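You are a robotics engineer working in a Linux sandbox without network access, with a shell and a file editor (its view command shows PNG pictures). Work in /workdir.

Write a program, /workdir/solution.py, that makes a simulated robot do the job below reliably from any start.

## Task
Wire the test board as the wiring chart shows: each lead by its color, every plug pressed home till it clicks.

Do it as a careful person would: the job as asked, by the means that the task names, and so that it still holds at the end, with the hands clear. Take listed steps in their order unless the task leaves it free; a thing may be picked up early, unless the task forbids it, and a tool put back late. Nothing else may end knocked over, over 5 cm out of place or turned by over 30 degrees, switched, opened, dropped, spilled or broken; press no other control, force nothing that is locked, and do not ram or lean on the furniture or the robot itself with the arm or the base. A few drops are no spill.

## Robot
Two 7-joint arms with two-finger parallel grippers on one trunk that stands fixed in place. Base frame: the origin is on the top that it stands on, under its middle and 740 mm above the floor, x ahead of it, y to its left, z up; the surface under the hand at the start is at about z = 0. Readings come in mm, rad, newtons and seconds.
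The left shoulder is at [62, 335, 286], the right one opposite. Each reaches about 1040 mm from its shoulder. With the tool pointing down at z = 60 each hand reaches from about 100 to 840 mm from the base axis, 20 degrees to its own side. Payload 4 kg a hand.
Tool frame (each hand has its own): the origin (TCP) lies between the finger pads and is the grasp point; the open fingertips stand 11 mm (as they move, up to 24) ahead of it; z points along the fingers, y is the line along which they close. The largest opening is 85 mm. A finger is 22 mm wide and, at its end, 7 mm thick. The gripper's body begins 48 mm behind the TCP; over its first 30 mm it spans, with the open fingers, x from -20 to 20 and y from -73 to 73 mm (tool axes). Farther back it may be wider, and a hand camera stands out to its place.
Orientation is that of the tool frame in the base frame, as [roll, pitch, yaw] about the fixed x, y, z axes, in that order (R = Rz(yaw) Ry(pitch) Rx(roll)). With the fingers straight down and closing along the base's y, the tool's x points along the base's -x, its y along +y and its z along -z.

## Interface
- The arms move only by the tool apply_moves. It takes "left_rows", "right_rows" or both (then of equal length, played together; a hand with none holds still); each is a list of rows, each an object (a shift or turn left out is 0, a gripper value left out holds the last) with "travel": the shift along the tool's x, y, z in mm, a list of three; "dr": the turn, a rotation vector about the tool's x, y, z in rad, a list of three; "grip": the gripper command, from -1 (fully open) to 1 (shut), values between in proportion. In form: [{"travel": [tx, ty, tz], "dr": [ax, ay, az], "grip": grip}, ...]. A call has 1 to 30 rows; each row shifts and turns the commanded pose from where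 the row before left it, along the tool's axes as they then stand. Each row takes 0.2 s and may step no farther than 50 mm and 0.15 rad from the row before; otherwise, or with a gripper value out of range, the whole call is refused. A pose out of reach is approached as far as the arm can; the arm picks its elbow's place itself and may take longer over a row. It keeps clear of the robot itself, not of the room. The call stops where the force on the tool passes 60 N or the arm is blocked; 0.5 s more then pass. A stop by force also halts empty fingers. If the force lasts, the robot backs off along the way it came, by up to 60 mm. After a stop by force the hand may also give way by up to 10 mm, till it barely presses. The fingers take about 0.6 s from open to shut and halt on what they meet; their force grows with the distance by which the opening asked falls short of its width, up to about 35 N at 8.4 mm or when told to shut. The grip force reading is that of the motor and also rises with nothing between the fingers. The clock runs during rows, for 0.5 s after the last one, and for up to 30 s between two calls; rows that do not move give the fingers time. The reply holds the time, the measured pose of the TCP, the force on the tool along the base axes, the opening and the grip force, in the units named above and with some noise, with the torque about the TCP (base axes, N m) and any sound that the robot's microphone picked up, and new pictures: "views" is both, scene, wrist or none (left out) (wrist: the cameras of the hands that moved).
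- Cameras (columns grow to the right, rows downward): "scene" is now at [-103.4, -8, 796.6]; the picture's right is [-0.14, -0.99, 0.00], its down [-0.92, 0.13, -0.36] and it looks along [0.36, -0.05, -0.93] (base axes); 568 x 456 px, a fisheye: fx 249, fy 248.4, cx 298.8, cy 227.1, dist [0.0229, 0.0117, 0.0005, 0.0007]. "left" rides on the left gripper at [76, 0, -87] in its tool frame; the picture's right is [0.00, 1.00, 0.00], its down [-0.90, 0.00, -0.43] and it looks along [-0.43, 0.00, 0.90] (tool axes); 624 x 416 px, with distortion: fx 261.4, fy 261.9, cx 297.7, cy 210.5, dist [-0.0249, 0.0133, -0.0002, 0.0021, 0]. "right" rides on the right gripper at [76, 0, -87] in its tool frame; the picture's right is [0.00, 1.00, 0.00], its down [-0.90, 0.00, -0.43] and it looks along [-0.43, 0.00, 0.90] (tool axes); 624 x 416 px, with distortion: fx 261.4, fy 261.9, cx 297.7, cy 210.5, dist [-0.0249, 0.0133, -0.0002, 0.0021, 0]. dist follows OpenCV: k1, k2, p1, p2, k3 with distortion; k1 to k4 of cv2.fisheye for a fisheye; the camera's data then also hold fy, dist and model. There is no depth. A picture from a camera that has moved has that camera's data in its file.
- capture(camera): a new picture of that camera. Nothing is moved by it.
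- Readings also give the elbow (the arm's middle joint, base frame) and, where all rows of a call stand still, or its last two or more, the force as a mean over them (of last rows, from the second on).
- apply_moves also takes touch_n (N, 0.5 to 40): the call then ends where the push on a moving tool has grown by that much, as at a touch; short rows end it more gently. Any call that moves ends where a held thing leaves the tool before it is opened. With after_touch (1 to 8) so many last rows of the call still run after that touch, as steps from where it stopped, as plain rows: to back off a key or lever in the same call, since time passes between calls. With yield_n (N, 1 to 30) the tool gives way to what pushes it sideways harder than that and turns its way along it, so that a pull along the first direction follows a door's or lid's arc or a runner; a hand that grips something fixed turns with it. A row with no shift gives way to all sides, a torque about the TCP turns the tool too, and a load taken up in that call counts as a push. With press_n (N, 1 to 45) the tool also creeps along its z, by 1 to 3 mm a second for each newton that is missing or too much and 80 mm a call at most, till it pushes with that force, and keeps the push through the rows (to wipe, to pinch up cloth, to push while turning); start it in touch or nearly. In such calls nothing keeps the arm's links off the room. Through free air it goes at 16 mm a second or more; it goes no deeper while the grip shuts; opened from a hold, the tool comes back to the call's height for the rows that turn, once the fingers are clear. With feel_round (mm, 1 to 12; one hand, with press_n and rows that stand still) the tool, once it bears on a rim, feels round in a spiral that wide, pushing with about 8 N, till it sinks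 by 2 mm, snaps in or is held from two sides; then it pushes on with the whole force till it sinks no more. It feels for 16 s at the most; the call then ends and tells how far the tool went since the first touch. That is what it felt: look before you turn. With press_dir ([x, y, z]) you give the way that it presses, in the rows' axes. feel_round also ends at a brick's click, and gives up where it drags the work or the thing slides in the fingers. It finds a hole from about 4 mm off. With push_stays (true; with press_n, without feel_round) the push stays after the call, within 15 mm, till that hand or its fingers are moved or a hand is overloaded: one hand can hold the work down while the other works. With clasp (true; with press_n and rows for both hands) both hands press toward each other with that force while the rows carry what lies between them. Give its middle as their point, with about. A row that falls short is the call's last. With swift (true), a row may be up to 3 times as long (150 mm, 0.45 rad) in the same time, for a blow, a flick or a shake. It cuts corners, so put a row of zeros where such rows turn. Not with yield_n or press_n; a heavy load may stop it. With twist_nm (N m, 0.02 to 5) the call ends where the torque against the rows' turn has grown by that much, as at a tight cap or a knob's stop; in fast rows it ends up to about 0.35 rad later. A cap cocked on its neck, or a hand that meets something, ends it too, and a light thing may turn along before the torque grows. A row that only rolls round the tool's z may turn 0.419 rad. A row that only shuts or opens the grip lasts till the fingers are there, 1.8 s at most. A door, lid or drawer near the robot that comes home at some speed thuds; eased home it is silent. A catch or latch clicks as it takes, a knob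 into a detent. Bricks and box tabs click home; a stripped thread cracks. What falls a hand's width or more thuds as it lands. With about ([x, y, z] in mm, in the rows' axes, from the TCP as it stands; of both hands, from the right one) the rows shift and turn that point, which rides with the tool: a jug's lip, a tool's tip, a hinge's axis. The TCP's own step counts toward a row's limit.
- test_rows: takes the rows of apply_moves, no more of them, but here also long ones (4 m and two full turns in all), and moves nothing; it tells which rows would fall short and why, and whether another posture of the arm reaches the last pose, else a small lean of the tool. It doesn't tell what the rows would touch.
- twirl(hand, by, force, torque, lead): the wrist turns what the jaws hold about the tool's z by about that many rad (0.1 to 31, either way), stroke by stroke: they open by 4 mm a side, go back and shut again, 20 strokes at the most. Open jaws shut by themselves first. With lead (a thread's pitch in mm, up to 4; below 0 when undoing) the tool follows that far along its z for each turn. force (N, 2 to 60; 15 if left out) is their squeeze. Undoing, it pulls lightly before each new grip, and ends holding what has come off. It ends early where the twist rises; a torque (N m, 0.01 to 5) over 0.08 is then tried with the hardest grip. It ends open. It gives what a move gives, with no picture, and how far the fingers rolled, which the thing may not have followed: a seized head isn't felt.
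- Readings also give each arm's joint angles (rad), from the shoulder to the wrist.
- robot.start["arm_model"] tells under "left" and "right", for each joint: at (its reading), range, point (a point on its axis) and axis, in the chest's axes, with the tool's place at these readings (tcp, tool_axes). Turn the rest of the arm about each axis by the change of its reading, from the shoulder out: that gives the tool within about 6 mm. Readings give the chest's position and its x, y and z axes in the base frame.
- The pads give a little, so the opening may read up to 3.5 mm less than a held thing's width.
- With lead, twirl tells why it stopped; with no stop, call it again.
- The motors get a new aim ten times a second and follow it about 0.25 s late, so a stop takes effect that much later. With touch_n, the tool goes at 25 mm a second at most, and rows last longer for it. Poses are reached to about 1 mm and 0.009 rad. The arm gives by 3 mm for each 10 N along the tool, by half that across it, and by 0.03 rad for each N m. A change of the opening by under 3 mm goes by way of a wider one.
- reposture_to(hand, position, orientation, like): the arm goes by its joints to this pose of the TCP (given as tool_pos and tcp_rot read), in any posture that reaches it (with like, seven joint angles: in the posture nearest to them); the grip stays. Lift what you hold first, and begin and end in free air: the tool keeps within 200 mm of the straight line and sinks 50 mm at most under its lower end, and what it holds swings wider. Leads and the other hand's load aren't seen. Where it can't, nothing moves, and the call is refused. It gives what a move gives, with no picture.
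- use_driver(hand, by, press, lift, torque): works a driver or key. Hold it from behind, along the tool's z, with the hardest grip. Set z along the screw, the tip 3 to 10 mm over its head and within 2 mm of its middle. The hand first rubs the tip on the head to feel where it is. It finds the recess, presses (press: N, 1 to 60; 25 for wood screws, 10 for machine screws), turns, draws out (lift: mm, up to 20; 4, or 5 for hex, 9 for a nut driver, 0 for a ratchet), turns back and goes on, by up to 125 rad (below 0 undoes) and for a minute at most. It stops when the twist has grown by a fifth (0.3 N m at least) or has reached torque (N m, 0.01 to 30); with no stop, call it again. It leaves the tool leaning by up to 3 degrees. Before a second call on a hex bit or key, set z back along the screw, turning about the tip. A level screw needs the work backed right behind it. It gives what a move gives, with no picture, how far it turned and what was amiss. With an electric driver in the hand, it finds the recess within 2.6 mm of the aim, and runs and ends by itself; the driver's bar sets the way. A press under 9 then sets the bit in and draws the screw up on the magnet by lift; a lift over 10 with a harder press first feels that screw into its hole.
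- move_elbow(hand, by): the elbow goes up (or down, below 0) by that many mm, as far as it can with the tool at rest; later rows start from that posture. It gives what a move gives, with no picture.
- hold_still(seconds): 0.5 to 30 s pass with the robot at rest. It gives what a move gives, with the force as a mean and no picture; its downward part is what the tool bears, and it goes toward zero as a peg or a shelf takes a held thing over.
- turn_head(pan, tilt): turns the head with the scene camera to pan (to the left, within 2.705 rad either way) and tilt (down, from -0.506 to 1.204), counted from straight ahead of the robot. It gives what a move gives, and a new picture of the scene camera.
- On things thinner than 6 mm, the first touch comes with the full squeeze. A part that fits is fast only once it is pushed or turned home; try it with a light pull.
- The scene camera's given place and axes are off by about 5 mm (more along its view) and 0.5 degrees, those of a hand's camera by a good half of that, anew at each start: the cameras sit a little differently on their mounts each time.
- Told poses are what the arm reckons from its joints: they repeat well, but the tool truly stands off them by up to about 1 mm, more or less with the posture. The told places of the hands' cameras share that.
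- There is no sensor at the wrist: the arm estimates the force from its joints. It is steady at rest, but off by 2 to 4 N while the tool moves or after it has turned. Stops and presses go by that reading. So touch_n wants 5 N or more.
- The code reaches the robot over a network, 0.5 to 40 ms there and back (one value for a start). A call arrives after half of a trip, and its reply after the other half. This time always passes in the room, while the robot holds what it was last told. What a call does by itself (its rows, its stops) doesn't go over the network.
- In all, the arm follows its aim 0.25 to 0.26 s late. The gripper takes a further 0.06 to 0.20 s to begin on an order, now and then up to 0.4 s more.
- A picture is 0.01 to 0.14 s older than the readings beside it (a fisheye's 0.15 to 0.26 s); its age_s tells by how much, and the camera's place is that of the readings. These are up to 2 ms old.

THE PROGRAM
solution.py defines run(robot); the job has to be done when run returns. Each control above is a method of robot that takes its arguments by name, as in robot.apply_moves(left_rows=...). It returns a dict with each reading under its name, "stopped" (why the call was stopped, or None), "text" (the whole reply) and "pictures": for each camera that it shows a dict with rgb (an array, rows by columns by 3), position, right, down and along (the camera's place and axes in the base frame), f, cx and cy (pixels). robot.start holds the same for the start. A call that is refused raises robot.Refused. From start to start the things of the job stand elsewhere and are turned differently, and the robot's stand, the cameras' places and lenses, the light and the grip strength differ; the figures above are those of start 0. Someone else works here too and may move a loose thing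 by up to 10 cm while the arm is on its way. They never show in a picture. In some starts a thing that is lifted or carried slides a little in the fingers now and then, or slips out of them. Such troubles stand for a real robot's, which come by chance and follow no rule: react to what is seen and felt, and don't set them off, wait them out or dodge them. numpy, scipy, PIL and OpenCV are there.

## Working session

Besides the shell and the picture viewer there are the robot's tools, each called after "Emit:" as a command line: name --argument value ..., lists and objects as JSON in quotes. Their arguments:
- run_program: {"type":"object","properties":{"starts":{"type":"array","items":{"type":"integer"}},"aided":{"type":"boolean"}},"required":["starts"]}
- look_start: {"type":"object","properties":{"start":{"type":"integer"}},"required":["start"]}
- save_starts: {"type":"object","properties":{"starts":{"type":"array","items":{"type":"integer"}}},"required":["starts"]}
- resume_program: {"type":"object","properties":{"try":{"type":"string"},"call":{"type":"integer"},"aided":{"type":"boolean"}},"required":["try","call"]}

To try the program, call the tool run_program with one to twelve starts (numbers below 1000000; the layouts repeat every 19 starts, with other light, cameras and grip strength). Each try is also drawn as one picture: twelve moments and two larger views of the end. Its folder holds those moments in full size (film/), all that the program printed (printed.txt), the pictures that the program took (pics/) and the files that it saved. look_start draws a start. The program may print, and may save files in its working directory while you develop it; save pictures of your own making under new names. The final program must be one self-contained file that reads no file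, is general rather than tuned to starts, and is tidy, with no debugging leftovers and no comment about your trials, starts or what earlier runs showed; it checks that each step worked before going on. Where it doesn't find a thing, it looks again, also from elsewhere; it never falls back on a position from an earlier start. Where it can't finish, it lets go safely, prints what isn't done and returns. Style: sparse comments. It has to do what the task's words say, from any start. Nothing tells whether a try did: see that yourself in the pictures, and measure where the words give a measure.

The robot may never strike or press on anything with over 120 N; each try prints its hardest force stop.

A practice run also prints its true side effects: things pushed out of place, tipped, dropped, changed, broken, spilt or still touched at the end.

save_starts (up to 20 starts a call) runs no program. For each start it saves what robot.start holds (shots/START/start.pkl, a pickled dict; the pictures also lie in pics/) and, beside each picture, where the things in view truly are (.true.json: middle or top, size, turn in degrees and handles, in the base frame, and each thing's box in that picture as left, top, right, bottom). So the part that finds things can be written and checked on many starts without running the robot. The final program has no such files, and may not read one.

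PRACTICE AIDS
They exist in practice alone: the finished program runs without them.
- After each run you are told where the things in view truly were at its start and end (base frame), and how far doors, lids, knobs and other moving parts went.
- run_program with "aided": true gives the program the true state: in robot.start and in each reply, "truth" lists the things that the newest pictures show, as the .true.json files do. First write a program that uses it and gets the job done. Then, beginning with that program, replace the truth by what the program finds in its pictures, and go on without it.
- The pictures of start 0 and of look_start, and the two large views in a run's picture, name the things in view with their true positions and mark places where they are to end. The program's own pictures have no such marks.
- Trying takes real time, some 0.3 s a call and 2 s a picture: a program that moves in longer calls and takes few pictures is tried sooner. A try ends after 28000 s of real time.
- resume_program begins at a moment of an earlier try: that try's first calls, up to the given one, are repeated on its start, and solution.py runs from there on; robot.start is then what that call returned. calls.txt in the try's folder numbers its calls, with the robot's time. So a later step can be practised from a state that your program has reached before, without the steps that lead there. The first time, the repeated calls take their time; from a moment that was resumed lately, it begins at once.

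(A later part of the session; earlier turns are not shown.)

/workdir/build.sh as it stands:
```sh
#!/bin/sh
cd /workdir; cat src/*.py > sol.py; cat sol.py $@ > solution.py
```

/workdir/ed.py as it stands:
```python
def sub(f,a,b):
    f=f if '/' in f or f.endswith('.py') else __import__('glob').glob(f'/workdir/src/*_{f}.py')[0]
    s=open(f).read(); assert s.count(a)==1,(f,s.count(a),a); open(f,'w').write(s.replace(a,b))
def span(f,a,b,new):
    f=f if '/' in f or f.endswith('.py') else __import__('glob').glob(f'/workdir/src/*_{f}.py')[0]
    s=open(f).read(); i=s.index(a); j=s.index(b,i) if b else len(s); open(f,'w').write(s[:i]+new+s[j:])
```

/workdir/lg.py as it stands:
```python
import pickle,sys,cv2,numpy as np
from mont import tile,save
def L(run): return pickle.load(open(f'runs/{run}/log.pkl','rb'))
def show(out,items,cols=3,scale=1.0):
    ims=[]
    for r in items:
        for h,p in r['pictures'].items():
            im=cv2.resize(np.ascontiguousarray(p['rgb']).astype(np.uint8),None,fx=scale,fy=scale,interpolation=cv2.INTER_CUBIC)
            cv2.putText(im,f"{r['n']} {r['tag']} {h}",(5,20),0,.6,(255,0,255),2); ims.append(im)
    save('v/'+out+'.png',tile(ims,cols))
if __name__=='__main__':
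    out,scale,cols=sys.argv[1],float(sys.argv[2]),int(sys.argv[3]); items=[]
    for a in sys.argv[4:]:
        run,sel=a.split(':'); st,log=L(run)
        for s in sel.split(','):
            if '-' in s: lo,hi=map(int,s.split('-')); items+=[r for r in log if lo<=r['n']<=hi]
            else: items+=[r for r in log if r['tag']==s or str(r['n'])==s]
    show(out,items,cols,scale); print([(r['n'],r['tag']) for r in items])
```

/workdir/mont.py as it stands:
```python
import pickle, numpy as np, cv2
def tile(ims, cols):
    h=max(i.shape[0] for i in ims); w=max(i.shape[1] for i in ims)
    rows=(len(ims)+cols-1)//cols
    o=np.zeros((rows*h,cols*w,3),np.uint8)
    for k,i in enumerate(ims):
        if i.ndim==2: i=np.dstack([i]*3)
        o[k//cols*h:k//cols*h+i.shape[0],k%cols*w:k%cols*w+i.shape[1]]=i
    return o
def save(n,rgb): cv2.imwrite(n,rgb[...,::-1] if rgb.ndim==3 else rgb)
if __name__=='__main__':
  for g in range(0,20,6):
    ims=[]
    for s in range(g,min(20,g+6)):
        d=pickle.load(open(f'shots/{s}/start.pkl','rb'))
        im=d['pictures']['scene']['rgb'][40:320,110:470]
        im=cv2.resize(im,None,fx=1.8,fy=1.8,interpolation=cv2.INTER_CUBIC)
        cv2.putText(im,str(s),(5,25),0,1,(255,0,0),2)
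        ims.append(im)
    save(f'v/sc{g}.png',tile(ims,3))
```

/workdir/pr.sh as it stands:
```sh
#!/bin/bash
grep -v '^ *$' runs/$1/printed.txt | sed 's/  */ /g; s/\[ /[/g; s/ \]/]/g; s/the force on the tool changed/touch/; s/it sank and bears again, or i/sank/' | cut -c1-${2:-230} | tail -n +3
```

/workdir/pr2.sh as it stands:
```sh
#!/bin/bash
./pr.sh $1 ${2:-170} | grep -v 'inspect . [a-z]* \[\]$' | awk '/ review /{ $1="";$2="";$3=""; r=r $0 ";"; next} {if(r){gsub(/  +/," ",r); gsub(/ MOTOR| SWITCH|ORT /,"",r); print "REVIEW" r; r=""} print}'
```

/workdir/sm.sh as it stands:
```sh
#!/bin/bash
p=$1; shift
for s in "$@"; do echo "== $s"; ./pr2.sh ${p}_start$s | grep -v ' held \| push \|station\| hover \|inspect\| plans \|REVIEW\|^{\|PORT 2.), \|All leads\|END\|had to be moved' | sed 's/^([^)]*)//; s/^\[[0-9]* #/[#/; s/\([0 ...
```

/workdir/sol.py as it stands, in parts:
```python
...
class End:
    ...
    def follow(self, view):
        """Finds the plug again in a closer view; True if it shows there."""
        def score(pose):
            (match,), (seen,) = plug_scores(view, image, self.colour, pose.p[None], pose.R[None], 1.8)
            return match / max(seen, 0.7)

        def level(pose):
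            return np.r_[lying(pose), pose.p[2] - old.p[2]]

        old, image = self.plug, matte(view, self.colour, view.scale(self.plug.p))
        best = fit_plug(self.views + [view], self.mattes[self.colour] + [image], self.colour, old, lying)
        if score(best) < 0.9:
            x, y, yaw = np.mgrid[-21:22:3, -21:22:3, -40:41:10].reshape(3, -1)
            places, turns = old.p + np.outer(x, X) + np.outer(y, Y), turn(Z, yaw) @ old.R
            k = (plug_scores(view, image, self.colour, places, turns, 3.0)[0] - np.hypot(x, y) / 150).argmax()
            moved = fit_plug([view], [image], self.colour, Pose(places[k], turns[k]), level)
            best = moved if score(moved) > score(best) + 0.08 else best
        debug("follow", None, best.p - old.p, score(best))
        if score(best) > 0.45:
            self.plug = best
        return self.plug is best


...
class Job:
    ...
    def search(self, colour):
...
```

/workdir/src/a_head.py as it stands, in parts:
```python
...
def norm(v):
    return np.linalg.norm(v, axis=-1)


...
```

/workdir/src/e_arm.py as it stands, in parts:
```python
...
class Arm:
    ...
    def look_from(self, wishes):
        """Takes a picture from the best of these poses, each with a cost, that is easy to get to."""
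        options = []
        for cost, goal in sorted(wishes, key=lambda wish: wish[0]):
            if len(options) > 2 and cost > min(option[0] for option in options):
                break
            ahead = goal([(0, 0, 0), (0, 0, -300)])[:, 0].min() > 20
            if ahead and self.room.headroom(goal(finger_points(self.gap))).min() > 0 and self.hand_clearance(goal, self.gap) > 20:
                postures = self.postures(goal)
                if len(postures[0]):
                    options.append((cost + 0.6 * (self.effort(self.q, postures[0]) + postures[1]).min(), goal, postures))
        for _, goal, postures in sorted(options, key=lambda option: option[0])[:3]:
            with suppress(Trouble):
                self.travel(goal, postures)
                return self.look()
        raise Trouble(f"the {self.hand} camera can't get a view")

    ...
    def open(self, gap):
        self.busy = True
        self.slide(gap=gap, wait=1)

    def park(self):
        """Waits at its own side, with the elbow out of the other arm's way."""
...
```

```bash
cd /workdir && ./pr2.sh 028_start69 | awk -F'#' '{n=$2+0} n>=225 && n<=440' | cut -c1-170 | grep -v inspect | head -90
```

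```text
([-0.1 0.3 -0.3] 0.93)[438 #226] hover 0.00 [224.6 -305.1 6.4] h-16 [0. 0. 1.] ([224.0, -304.0, 7.0], -17.0, 90)
([-9.7 3.1 1.3] 0.54)[440 #227] hover 0.00 [214.9 -302.1 7.8] h-31 [-0. 0.1 1.] ([224.0, -304.0, 7.0], -17.0, 90)
([1.3 -0.5 -0.6] 0.54)[442 #229] hover 0.00 [216.2 -302.5 7.2] h-29 [-0. 0. 1.] ([224.0, -304.0, 7.0], -17.0, 90)
[447 #233] held gap 15.9 [-5.1 0. 22.5] 47.5 tilt 93 true [-12.4 0.2 14.8] 90 -120.0
[457 #235] station [-43. -186.2 71.5] -90 w0.0
 [1.6 1.2 -1.1] 11.2 lag 0.1 [1.6 1.2 -1.1] 11.2 lag 0.1[468 #242] held gap 15.9 [-3.4 0. 21.2] -5.0 tilt 20 true [-11.6 0.4 15.2] 69 -178.0
[475 #246] held gap 15.9 [1.4 0. 22.7] -20.0 tilt 15 true [-11.2 -0.3 15.6] 49 92.0
[478 #248] held gap 15.9 [-0.2 0. 22.7] -17.5 tilt 3 true [-11.7 0.1 14.8] 64 92.0
[481 #250] push [0.1 0.1 -2.1] [0.3 1.2 -0.2] None 
[482 #251] push [-1.1 1.1 -5.4] [-6.2 -1.6 18.] None 
[484 #252] push [0.8 1.5 -5.1] [-2.2 -1.5 18.] None 
[487 #253] push [-2.2 1.3 -6.9] [-7.6 -1.7 18.] None 
[490 #255] held gap 15.9 [-0.2 0. 22.7] -20.0 tilt 7 true [-12.6 -0.6 15.] 73 90.0
[492 #257] held gap 15.9 [5. 0. 24.2] -5.0 tilt 15 true [-12.6 -0.3 15.1] 79 90.0
[494 #259] held gap 15.9 [0.2 0. 22.7] -20.0 tilt 15 true [-13.2 -0.2 15.2] 65 90.0
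[500 #262] push [-0.4 -0.2 -3.3] [0. -0.2 0.4] None 
[502 #263] push [0.8 0.2 -6.1] [-4.1 -2.8 20.3] None 
[504 #265] held gap 15.9 [5. 0. 24.2] -17.5 tilt 3 true [-12.7 -0.2 15.] 79 90.0
[510 #267] station [-86.1 -137. 73.8] -180 w0.0
 [-0.2 -0.5 -2.3] 10.9 lag -0.2 [-0.2 -0.5 -2.3] 10.9 lag -0.2[521 #274] held gap 15.9 [8. 0. 23.2] -2.5 tilt 22 true [-13.3 -0.2 15.] 84 90.0
[526 #276] held gap 15.9 [12. 0. 24.7] 10.0 tilt 13 true [-13.2 -0.3 15.] 62 90.0
[528 #278] held gap 15.9 [8.8 0. 23.2] 25.0 tilt 15 true [-13.1 -0.2 15.2] 50 90.0
[532 #280] push [0.8 0. -2.4] [-0.1 -0.4 0.6] None 
[533 #281] push [0.9 1. -8.8] [-1.7 -2.7 20.2] None 
[536 #283] held gap 15.9 [7.2 0. 23.2] -5.0 tilt 30 true [-13.4 -0.3 15.1] 35 90.0
[539 #285] held gap 15.9 [10.8 0. 23.2] 5.0 tilt 10 true [-13.3 -0.2 15.8] 69 90.0
[541 #287] held gap 15.9 [5.2 0. 23.2] -7.5 tilt 12 true [-13.2 -0.3 15.6] 60 90.0
[547 #290] push [-0.3 -0.2 -2.8] [-0.3 -0.6 -0.9] None 
[549 #291] push [0.7 0.2 -7.] [-3.3 -3.3 19.7] None 
[551 #293] held gap 15.9 [6. 0. 24.7] -2.5 tilt 5 true [-12.9 -0.6 15.2] 72 90.0
[563 #298] laid [440.2 -181.2 27.2] 150.28633284809 15.9
[579 #308] plans ['BUMP SWITCH r 2.8 (38, 1.3) 32 cr0.0/30']
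([-0. 0.6 0.6] 0.87)[587 #312] hover 0.00 [255. -213.9 6.9] h3 [0. -0. 1.] ([255.0, -213.0, 7.0], 181.0, 90)
([-12.1 0.3 1.] 0.40)[589 #313] hover 0.00 [255. -213.9 6.9] h3 [0. -0. 1.] ([255.0, -213.0, 7.0], 181.0, 90)
([-9.7 -0.2 1.2] 0.57)[591 #315] hover 0.00 [245.3 -214.1 8.1] h-9 [0. 0.2 1.] ([255.0, -213.0, 7.0], 181.0, 90)
([1. -2.4 1.4] 0.50)[594 #318] hover 0.00 [246.4 -216.4 9.6] h-1 [-0. 0.5 0.9] ([255.0, -213.0, 7.0], 181.0, 90)
[599 #322] held gap 15.9 [-2.5 0. 22.5] 50.0 tilt 88 true [-10.5 0.3 16.8] 90 81.0
[610 #324] station [-43. -187.8 71.8] -90 w0.0
 [1. 0.6 -0.1] 10.3 lag -0.0 [1. 0.6 -0.1] 10.3 lag -0.0[620 #331] held gap 15.9 [-4.5 0. 21.9] 35.0 tilt 60 true [-10.6 0.6 18.] 82 0.0
[625 #333] station [-43. -191.5 72.8] -90 w0.0
 [-0.9 2.5 -0.7] 10.7 lag -0.2 [-0.9 2.5 -0.7] 10.7 lag -0.2[635 #340] held gap 15.9 [-2.4 0. 21.4] -2.5 tilt 22 true [-11.4 -0.2 17.9] 82 0.0
[645 #344] held gap 15.9 [-1.6 0. 21.4] -5.0 tilt 3 true [-10.3 0.2 18.] 60 -90.0
[647 #346] held gap 15.9 [0.4 0. 21.4] 7.5 tilt 12 true [-10.2 -0.6 17.3] 62 -90.0
[651 #348] push [0.5 0.5 -0.4] [-0.7 -0.6 4.8] None 
[652 #349] push [-1.3 1.3 -3.5] [-5.3 -1.2 17.3] None 
[654 #350] push [-1.3 1.4 -6.8] [-5.2 -2.1 18.4] None 
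[657 #352] held gap 15.9 [-1.2 0. 21.4] -25.0 tilt 28 true [-12.1 -0.5 17.6] 73 -90.0
[660 #354] held gap 15.9 [-2.8 0. 21.4] -22.5 tilt 2 true [-12.4 0.2 18.4] 102 -90.0
[663 #356] held gap 15.9 [-0.4 0. 22.9] -15.0 tilt 8 true [-13. -0.1 18.2] 99 -90.0
[669 #359] push [-0.2 0.2 -3.] [0.6 1.2 -0.1] None 
[670 #360] push [0.2 0.3 -6.9] [-2.8 -3.1 20.4] None 
[673 #362] held gap 15.9 [1.2 0. 22.9] -30.0 tilt 15 true [-12. 0.1 17.1] 90 -90.0
[677 #364] station [-82.9 -137. 73.1] -180 w0.0
 [-0.5 0.7 -0.9] 11.0 lag -0.1 [-0.5 0.7 -0.9] 11.0 lag -0.1[688 #371] held gap 15.9 [8.4 0. 22.3] 0.0 tilt 25 true [-12.3 -0.1 17.6] 100 -90.0
[692 #373] held gap 15.9 [5.6 0. 22.3] -30.0 tilt 30 true [-12. -0.4 17.5] 75 -90.0
[697 #375] held gap 15.9 [8.4 0. 22.3] 0.0 tilt 30 true [-12.8 -0.2 17.6] 108 -90.0
[699 #377] held gap 15.9 [8.8 0. 22.3] -2.5 tilt 2 true [-12.4 -0.4 17.6] 78 -90.0
[705 #380] push [0.5 0. -3.] [-0.1 0.6 -0.6] None 
[707 #381] push [0.9 0.7 -6.5] [-2.2 -2.2 19.2] None 
[710 #383] held gap 15.9 [12.8 0. 23.8] 10.0 tilt 13 true [-12.6 -0.5 17.8] 80 -90.0
[720 #387] laid [481. -239.8 26.3] 150.2453071175084 15.9
[734 #396] plans ['BUMP SWITCH r 1.6 (22, 1.3) 32 cr0.0/30']
([-0.4 0.1 0.6] 0.93)[739 #399] hover 0.00 [460.6 -224.8 10.8] h131 [-0.2 -0.3 0.9] ([464.0, -223.0, 10.0], 45.0, 79)
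([0.8 0.8 -0.7] 0.74)[741 #400] hover 0.00 [461.4 -224.1 10.1] h133 [-0.2 -0.2 1.] ([464.0, -223.0, 10.0], 45.0, 79)
([-0.3 -0.4 0.5] 0.00)[743 #402] hover 0.00 [461.4 -224.1 10.1] h133 [-0.2 -0.2 1.] ([464.0, -223.0, 10.0], 45.0, 79)
[749 #406] held gap 14.0 [-0.4 0. 22.8] 67.5 tilt 80 true [0.5 -0.5 21.7] 79 -45.0
[757 #408] station [-43. -192.2 66.9] -90 w0.0
 [0.1 -4.3 -1.9] 10.2 lag 4.9 [0.1 -8.4 3.9] 10.5 lag 1.8[770 #417] held gap 14.0 [-10.2 0. 20.] 47.5 tilt 73 true [-7.3 0.7 19.8] 62 90.0
[775 #419] station [-43. -183.6 74.3] -90 w0.0
 [1. -1.6 -0.9] 7.8 lag -0.1 [1. -1.6 -0.9] 7.8 lag -0.1[785 #426] held gap 14.0 [-9.5 0. 16.5] 7.5 tilt 33 true [-8.1 0.5 17.5] 34 90.0
[792 #429] held gap 14.0 [-8.3 0. 16.5] 10.0 tilt 3 true [-8.6 0. 18.] 5 90.0
[794 #431] held gap 14.0 [-9.1 0. 16.5] 10.0 tilt 0 true [-8.1 0.2 18.] 2 90.0
[797 #433] push [0.2 0.5 5.4] [1.1 -1. -2.2] None touch
[798 #434] push [0.2 0.3 0.4] [-5. -2. 19.4] snap 
[800 #435] push [0.2 0.3 0.4] [-4.9 -1.8 19.3] None 
[807 #440] SEATED ('BUMP SWITCH', 'white')
```

```bash
cd /workdir && python3 lg.py a 0.8 3 028_start69:226,227,233,312,313,322
```

```text
[(226, 'hover'), (227, 'hover'), (233, 'held'), (312, 'hover'), (313, 'hover'), (322, 'held')]
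```

View /workdir/v/a.png

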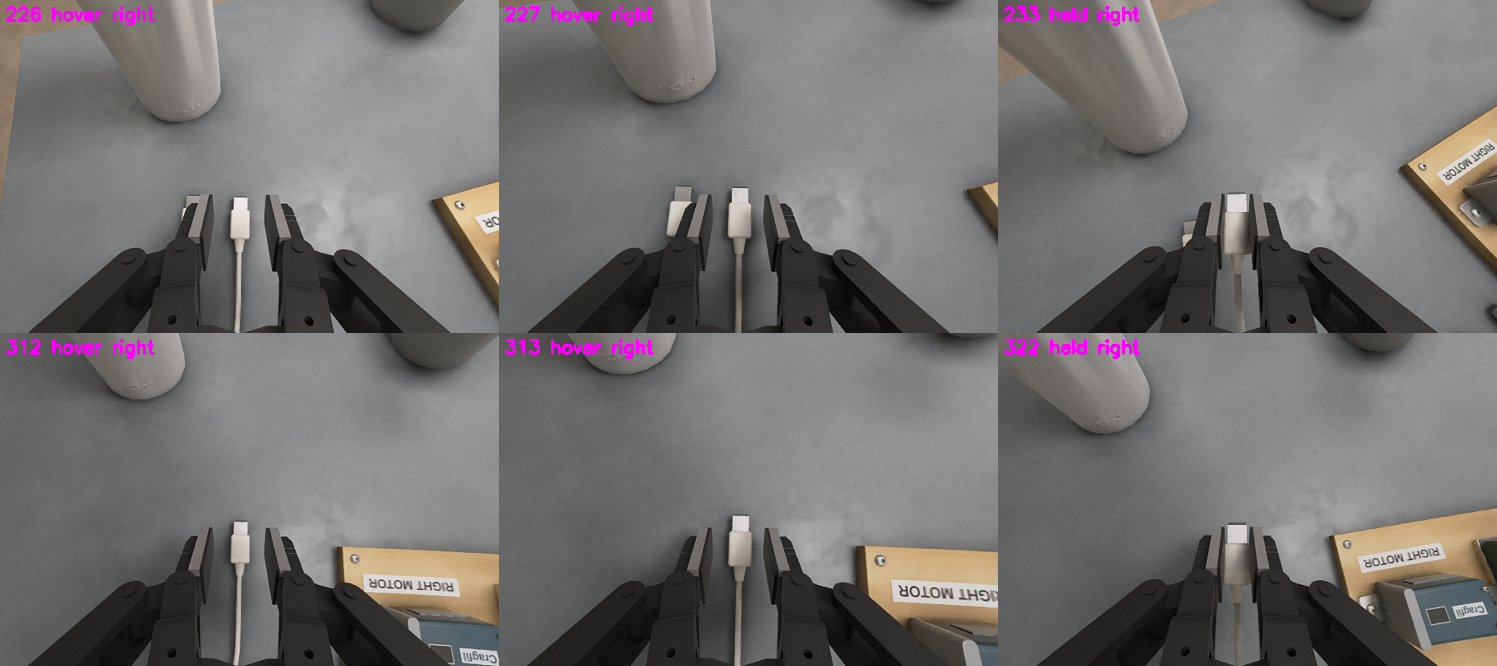

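```bash
cd /workdir && cat > t31.py <<'E'
import re,glob,numpy as np
for f in sorted(glob.glob('runs/0[12][5-9]_start*/printed.txt')):
    col=''
    for l in open(f):
        m=re.search(r'inspect . (\w+)',l)
        if m: col=m[1]
        m=re.match(r'\(\[([^\]]*)\] ([-\d.]+)\)\[\d+ #(\d+)\]  hover \S+ \[([^\]]*)\].*\(\[([^\]]*)\]',l)
        if m:
            d=np.array(m[1].split(),float); s=float(m[2]); p=np.array(m[4].split(),float); t=np.array(m[5].split(','),float)
            if np.linalg.norm(d)>4 and s>0.45:
                e1=np.linalg.norm((p-t)[:2]); e0=np.linalg.norm((p-d-t)[:2])
                print(f[5:17].strip('/p'),m[3],col,f'{np.linalg.norm(d):.0f} s{s:.2f} before {e0:.0f} after {e1:.0f}','BAD' if e1>e0+2 else '')
E
python3 t31.py | sort -k3,3 -k5,5 | awk '{printf "%s | ", $0; if(NR%2==0)print ""}'
```

```text
028_start42 1048 blue 11 s0.72 before 7 after 2  | 028_start42 1043 blue 5 s0.78 before 2 after 4  | 
028_start42 1045 blue 8 s0.79 before 4 after 7 BAD | 028_start42 1168 blue 4 s0.81 before 7 after 11 BAD | 
028_start42 1593 blue 8 s0.97 before 3 after 11 BAD | 028_start42 767 blue 16 s0.97 before 10 after 10  | 
017_start9 364 blue 8 s1.00 before 8 after 1  | 028_start42 768 blue 7 s1.00 before 9 after 11  | 
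028_start29 434 green 5 s0.97 before 8 after 5  | 028_start47 546 green 5 s0.99 before 1 after 5 BAD | 
018_start28 546 green 7 s1.00 before 8 after 1  | 018_start28 548 green 5 s1.00 before 5 after 1  | 
018_start44 352 white 14 s0.47 before 2 after 15 BAD | 028_start27 295 white 10 s0.47 before 3 after 7 BAD | 
028_start94 310 white 9 s0.49 before 2 after 8 BAD | 028_start94 335 white 4 s0.49 before 9 after 6  | 
028_start69 227 white 10 s0.54 before 1 after 9 BAD | 028_start94 333 white 10 s0.54 before 2 after 9 BAD | 
028_start69 315 white 10 s0.57 before 1 after 10 BAD | 028_start94 338 white 5 s0.60 before 6 after 9 BAD | 
017_start16 264 white 4 s0.82 before 5 after 3  | 028_start42 1846 yellow 5 s0.63 before 4 after 8 BAD | 
018_start23 279 yellow 7 s0.70 before 4 after 2  | 018_start20 707 yellow 7 s0.74 before 7 after 1  | 
028_start42 1847 yellow 6 s0.78 before 8 after 8  | 028_start42 2089 yellow 7 s0.78 before 2 after 6 BAD | 
028_start42 1871 yellow 18 s0.86 before 9 after 10  | 028_start42 550 yellow 18 s0.86 before 20 after 9  | 
028_start94 773 yellow 4 s0.94 before 1 after 1  | 028_start42 2176 yellow 19 s0.96 before 10 after 9  | 
028_start42 341 yellow 14 s0.99 before 10 after 10  | 018_start19 361 yellow 4 s1.00 before 5 after 6  | 
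028_start42 1697 yellow 11 s1.00 before 12 after 3  | 028_start42 1753 yellow 4 s1.00 before 7 after 3  | 
028_start42 1996 yellow 13 s1.00 before 12 after 9  | 028_start42 2106 yellow 6 s1.00 before 12 after 10  | 
```

```bash
cd /workdir && ./sm.sh 028 27; ./pr2.sh 028_start27 | grep -n "didn't click\|met something" 
```

```text
== 27
PO BA IN PO5 BU [#275] regrip [(22.0), (-22.0)] 21.2
[#280] regrip [(-22.0)] 0.0
The white lead: the fingers didn't close on the plug's sides.
The white lead: the plug didn't click into PORT 8.
[#366] laid [180 -20 9.9] -0 16.0
PO8 LE PO2 [#512] narrowed [0 0 5.4]
The green lead: the fingers met something above the plug.
[#531] narrowed [-0 0 5.1]
The green lead: the fingers met something above the plug.
[#540] tow right 1 [261 -175 26.6] 36 [-0 0 -0.9] [-35 -0 0.5] pinched 2 [#552] laid [180 -140 7.4] -31 2.8
RI PO3 

113:The white lead: the plug didn't click into PORT 8.
162:The green lead: the fingers met something above the plug.
168:The green lead: the fingers met something above the plug.
```

```bash
cd /workdir && python3 - <<'E'
from ed import *
sub('plug',"score(moved) > score(best) + 0.08 else","score(moved) > max(score(best) + 0.08, 0.68) else")
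E
./pr2.sh 028_start27 | awk -F'#' '{n=$2+0} n>=290 && n<=335' | cut -c1-150 | grep -v inspect | head -30; echo; ./pr2.sh 028_start41 | awk -F'#' '{n=$2+0; if(n)m=n} m>=380 && m<=440' | cut -c1-190 | grep -v 'inspect\|review' | head -40
```

```text
([0.1 0.2 -0.2] 0.85)[549 #292] hover 0.00 [233.5 -218. 7.] h27 [0. 0. 1.] ([231.0, -219.0, 7.0], 206.0, 89)
([-9.7 -3.9 0.2] 0.41)[551 #293] hover 0.00 [233.5 -218. 7.] h27 [0. 0. 1.] ([231.0, -219.0, 7.0], 206.0, 89)
([-9.4 -3.9 0.] 0.47)[553 #295] hover 0.00 [224.1 -221.9 7.] h13 [0. -0. 1.] ([231.0, -219.0, 7.0], 206.0, 89)
([-6.4 -6.2 0.1] 0.45)[556 #298] hover 0.00 [217.8 -228.1 7.1] h20 [0. 0. 1.] ([232.0, -219.0, 7.0], 205.0, 90)
([-1.8 -3.6 3.6] 0.10)[558 #301] hover 0.00 [217.8 -228.1 7.1] h20 [0. 0. 1.] ([232.0, -219.0, 7.0], 205.0, 89)
[564 #305] held gap 16.4 [-1.7 0. 24.4] 52.5 tilt 90 true [-17.2 -0.1 12.4] 90 115.0
[571 #307] station [-21. -165. 73.5] 0 w0.0
 [1.1 0.2 0.] 9.9 lag -0.9 [1.1 0.2 0.] 9.9 lag -0.9[582 #314] held gap 16.4 [-10.1 0. 24.1] -22.5 tilt 3 true [-18.3 0.8 12.5] 77 96.0
[584 #316] held gap 16.4 [-10.1 0. 24.1] -22.5 tilt 0 true [-17.8 0.4 12.3] 74 96.0
[587 #318] held gap 16.4 [-9.7 0. 24.1] -22.5 tilt 0 true [-17.5 0.2 12.6] 74 96.0
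[590 #320] push [0.5 0.3 -3.4] [0.3 -0.5 0.6] None 
[591 #321] push [-0.1 0. -10.4] [-1.5 -3.7 20.4] None 
[594 #323] held gap 16.4 [-10.1 0. 24.1] -22.5 tilt 0 true [-17.5 0.9 12.1] 75 95.0
[596 #325] held gap 16.4 [-10.1 0. 24.1] -22.5 tilt 0 true [-17.5 0.1 12.1] 75 95.0
[598 #327] held gap 16.4 [-10.1 0. 24.1] -22.5 tilt 0 true [-17.5 0.7 12.2] 75 95.0
[604 #330] push [-0.5 -0. -3.9] [1. -0.6 0.8] None 
[605 #331] push [-1.1 -0.4 -10.8] [-1.4 -6.1 21.] None 
[608 #333] held gap 16.4 [-10.1 0. 24.1] -22.5 tilt 0 true [-17.7 0.4 11.5] 75 95.0
[612 #335] station [21.2 -42. 72.3] 0 w0.0

[748 #382] plans ['PORT 3 r 9.3 (38, 5) 22 cr0.0/30', 'PORT 3 l 9.0 (38, 5) 22 cr0.0/30']
[748 #382] tow left 2.3 [235.3 -172.6 36.8] 30 [0. 0. -1.] [-1.1 1.4 2.8]
([0.4 -0.1 2.3] 0.96)The green lead: the fingers closed on more than its lead.
[804 #408] plans ['PORT 3 r 11.4 (46, 1.3) 22 cr0.0/30', 'PORT 3 l 11.0 (38, 5) 26 cr0.0/30']
[804 #408] tow right 2.9 [226.7 -168.7 32.1] 30 [0.6 -0.3 -0.8] [-4.3 0.9 1.9]
([0.6 0.7 -1.2] 0.95)The green lead: the fingers closed on more than its lead.
!! [829 #420] apply_moves None None ['right hand out of reach, approached as far as the arm can: row 8 (row 8: joint 6, 7 at its end (1 is at the shoulder); short by 11.0
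!! [857 #430] apply_moves None pop []
The green lead: the plug slipped out of the fingers.
REVIEW P2 0.89 0.5; LEFT 0.70 3.0; RIGHT 0.00 4.0; P5 0.88 -0.1; INTAKE 0.95 0.0; P8 0.79 -1.0; BUMP 0.75 2.0;
```

```bash
cd /workdir && sed -n '415,433p' runs/028_start41/calls.txt | cut -c1-220; python3 lg.py a 0.7 3 028_start41:383-440
```

```text
415 822.4 s apply_moves
416 823.5 s apply_moves
417 824.4 s apply_moves
418 825.5 s apply_moves
419 827.1 s apply_moves
420 829.2 s apply_moves
421 830.1 s apply_moves
422 832.7 s reposture_to
423 835.0 s reposture_to
424 842.5 s reposture_to
425 843.9 s apply_moves
426 845.6 s apply_moves
427 847.9 s apply_moves
428 849.6 s apply_moves
429 855.5 s apply_moves
430 857.2 s apply_moves
431 859.8 s apply_moves
432 860.7 s apply_moves
433 861.8 s apply_moves
[(391, ''), (406, 'inspect'), (408, 'inspect'), (412, ''), (437, ''), (439, '')]
```

View /workdir/v/a.png

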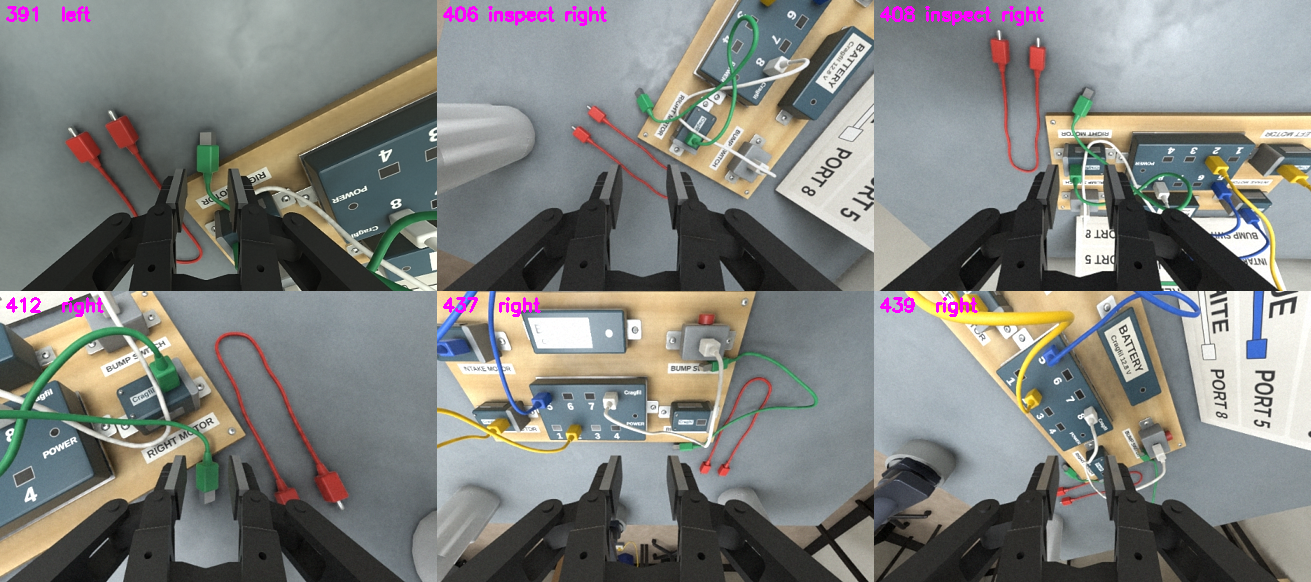

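```bash
cd /workdir && python3 - <<'E'
from ed import *
sub('job',"""        with suppress(Trouble):
            arm.park()
    missing""","""        with suppress(Trouble):
            arm.park()
            arm.open(85)
    missing""")
E
./build.sh dbg.py && python3 -c "import solution" && rm -rf v/src029 && cp -r src v/src029
```

```text
(no output)
```

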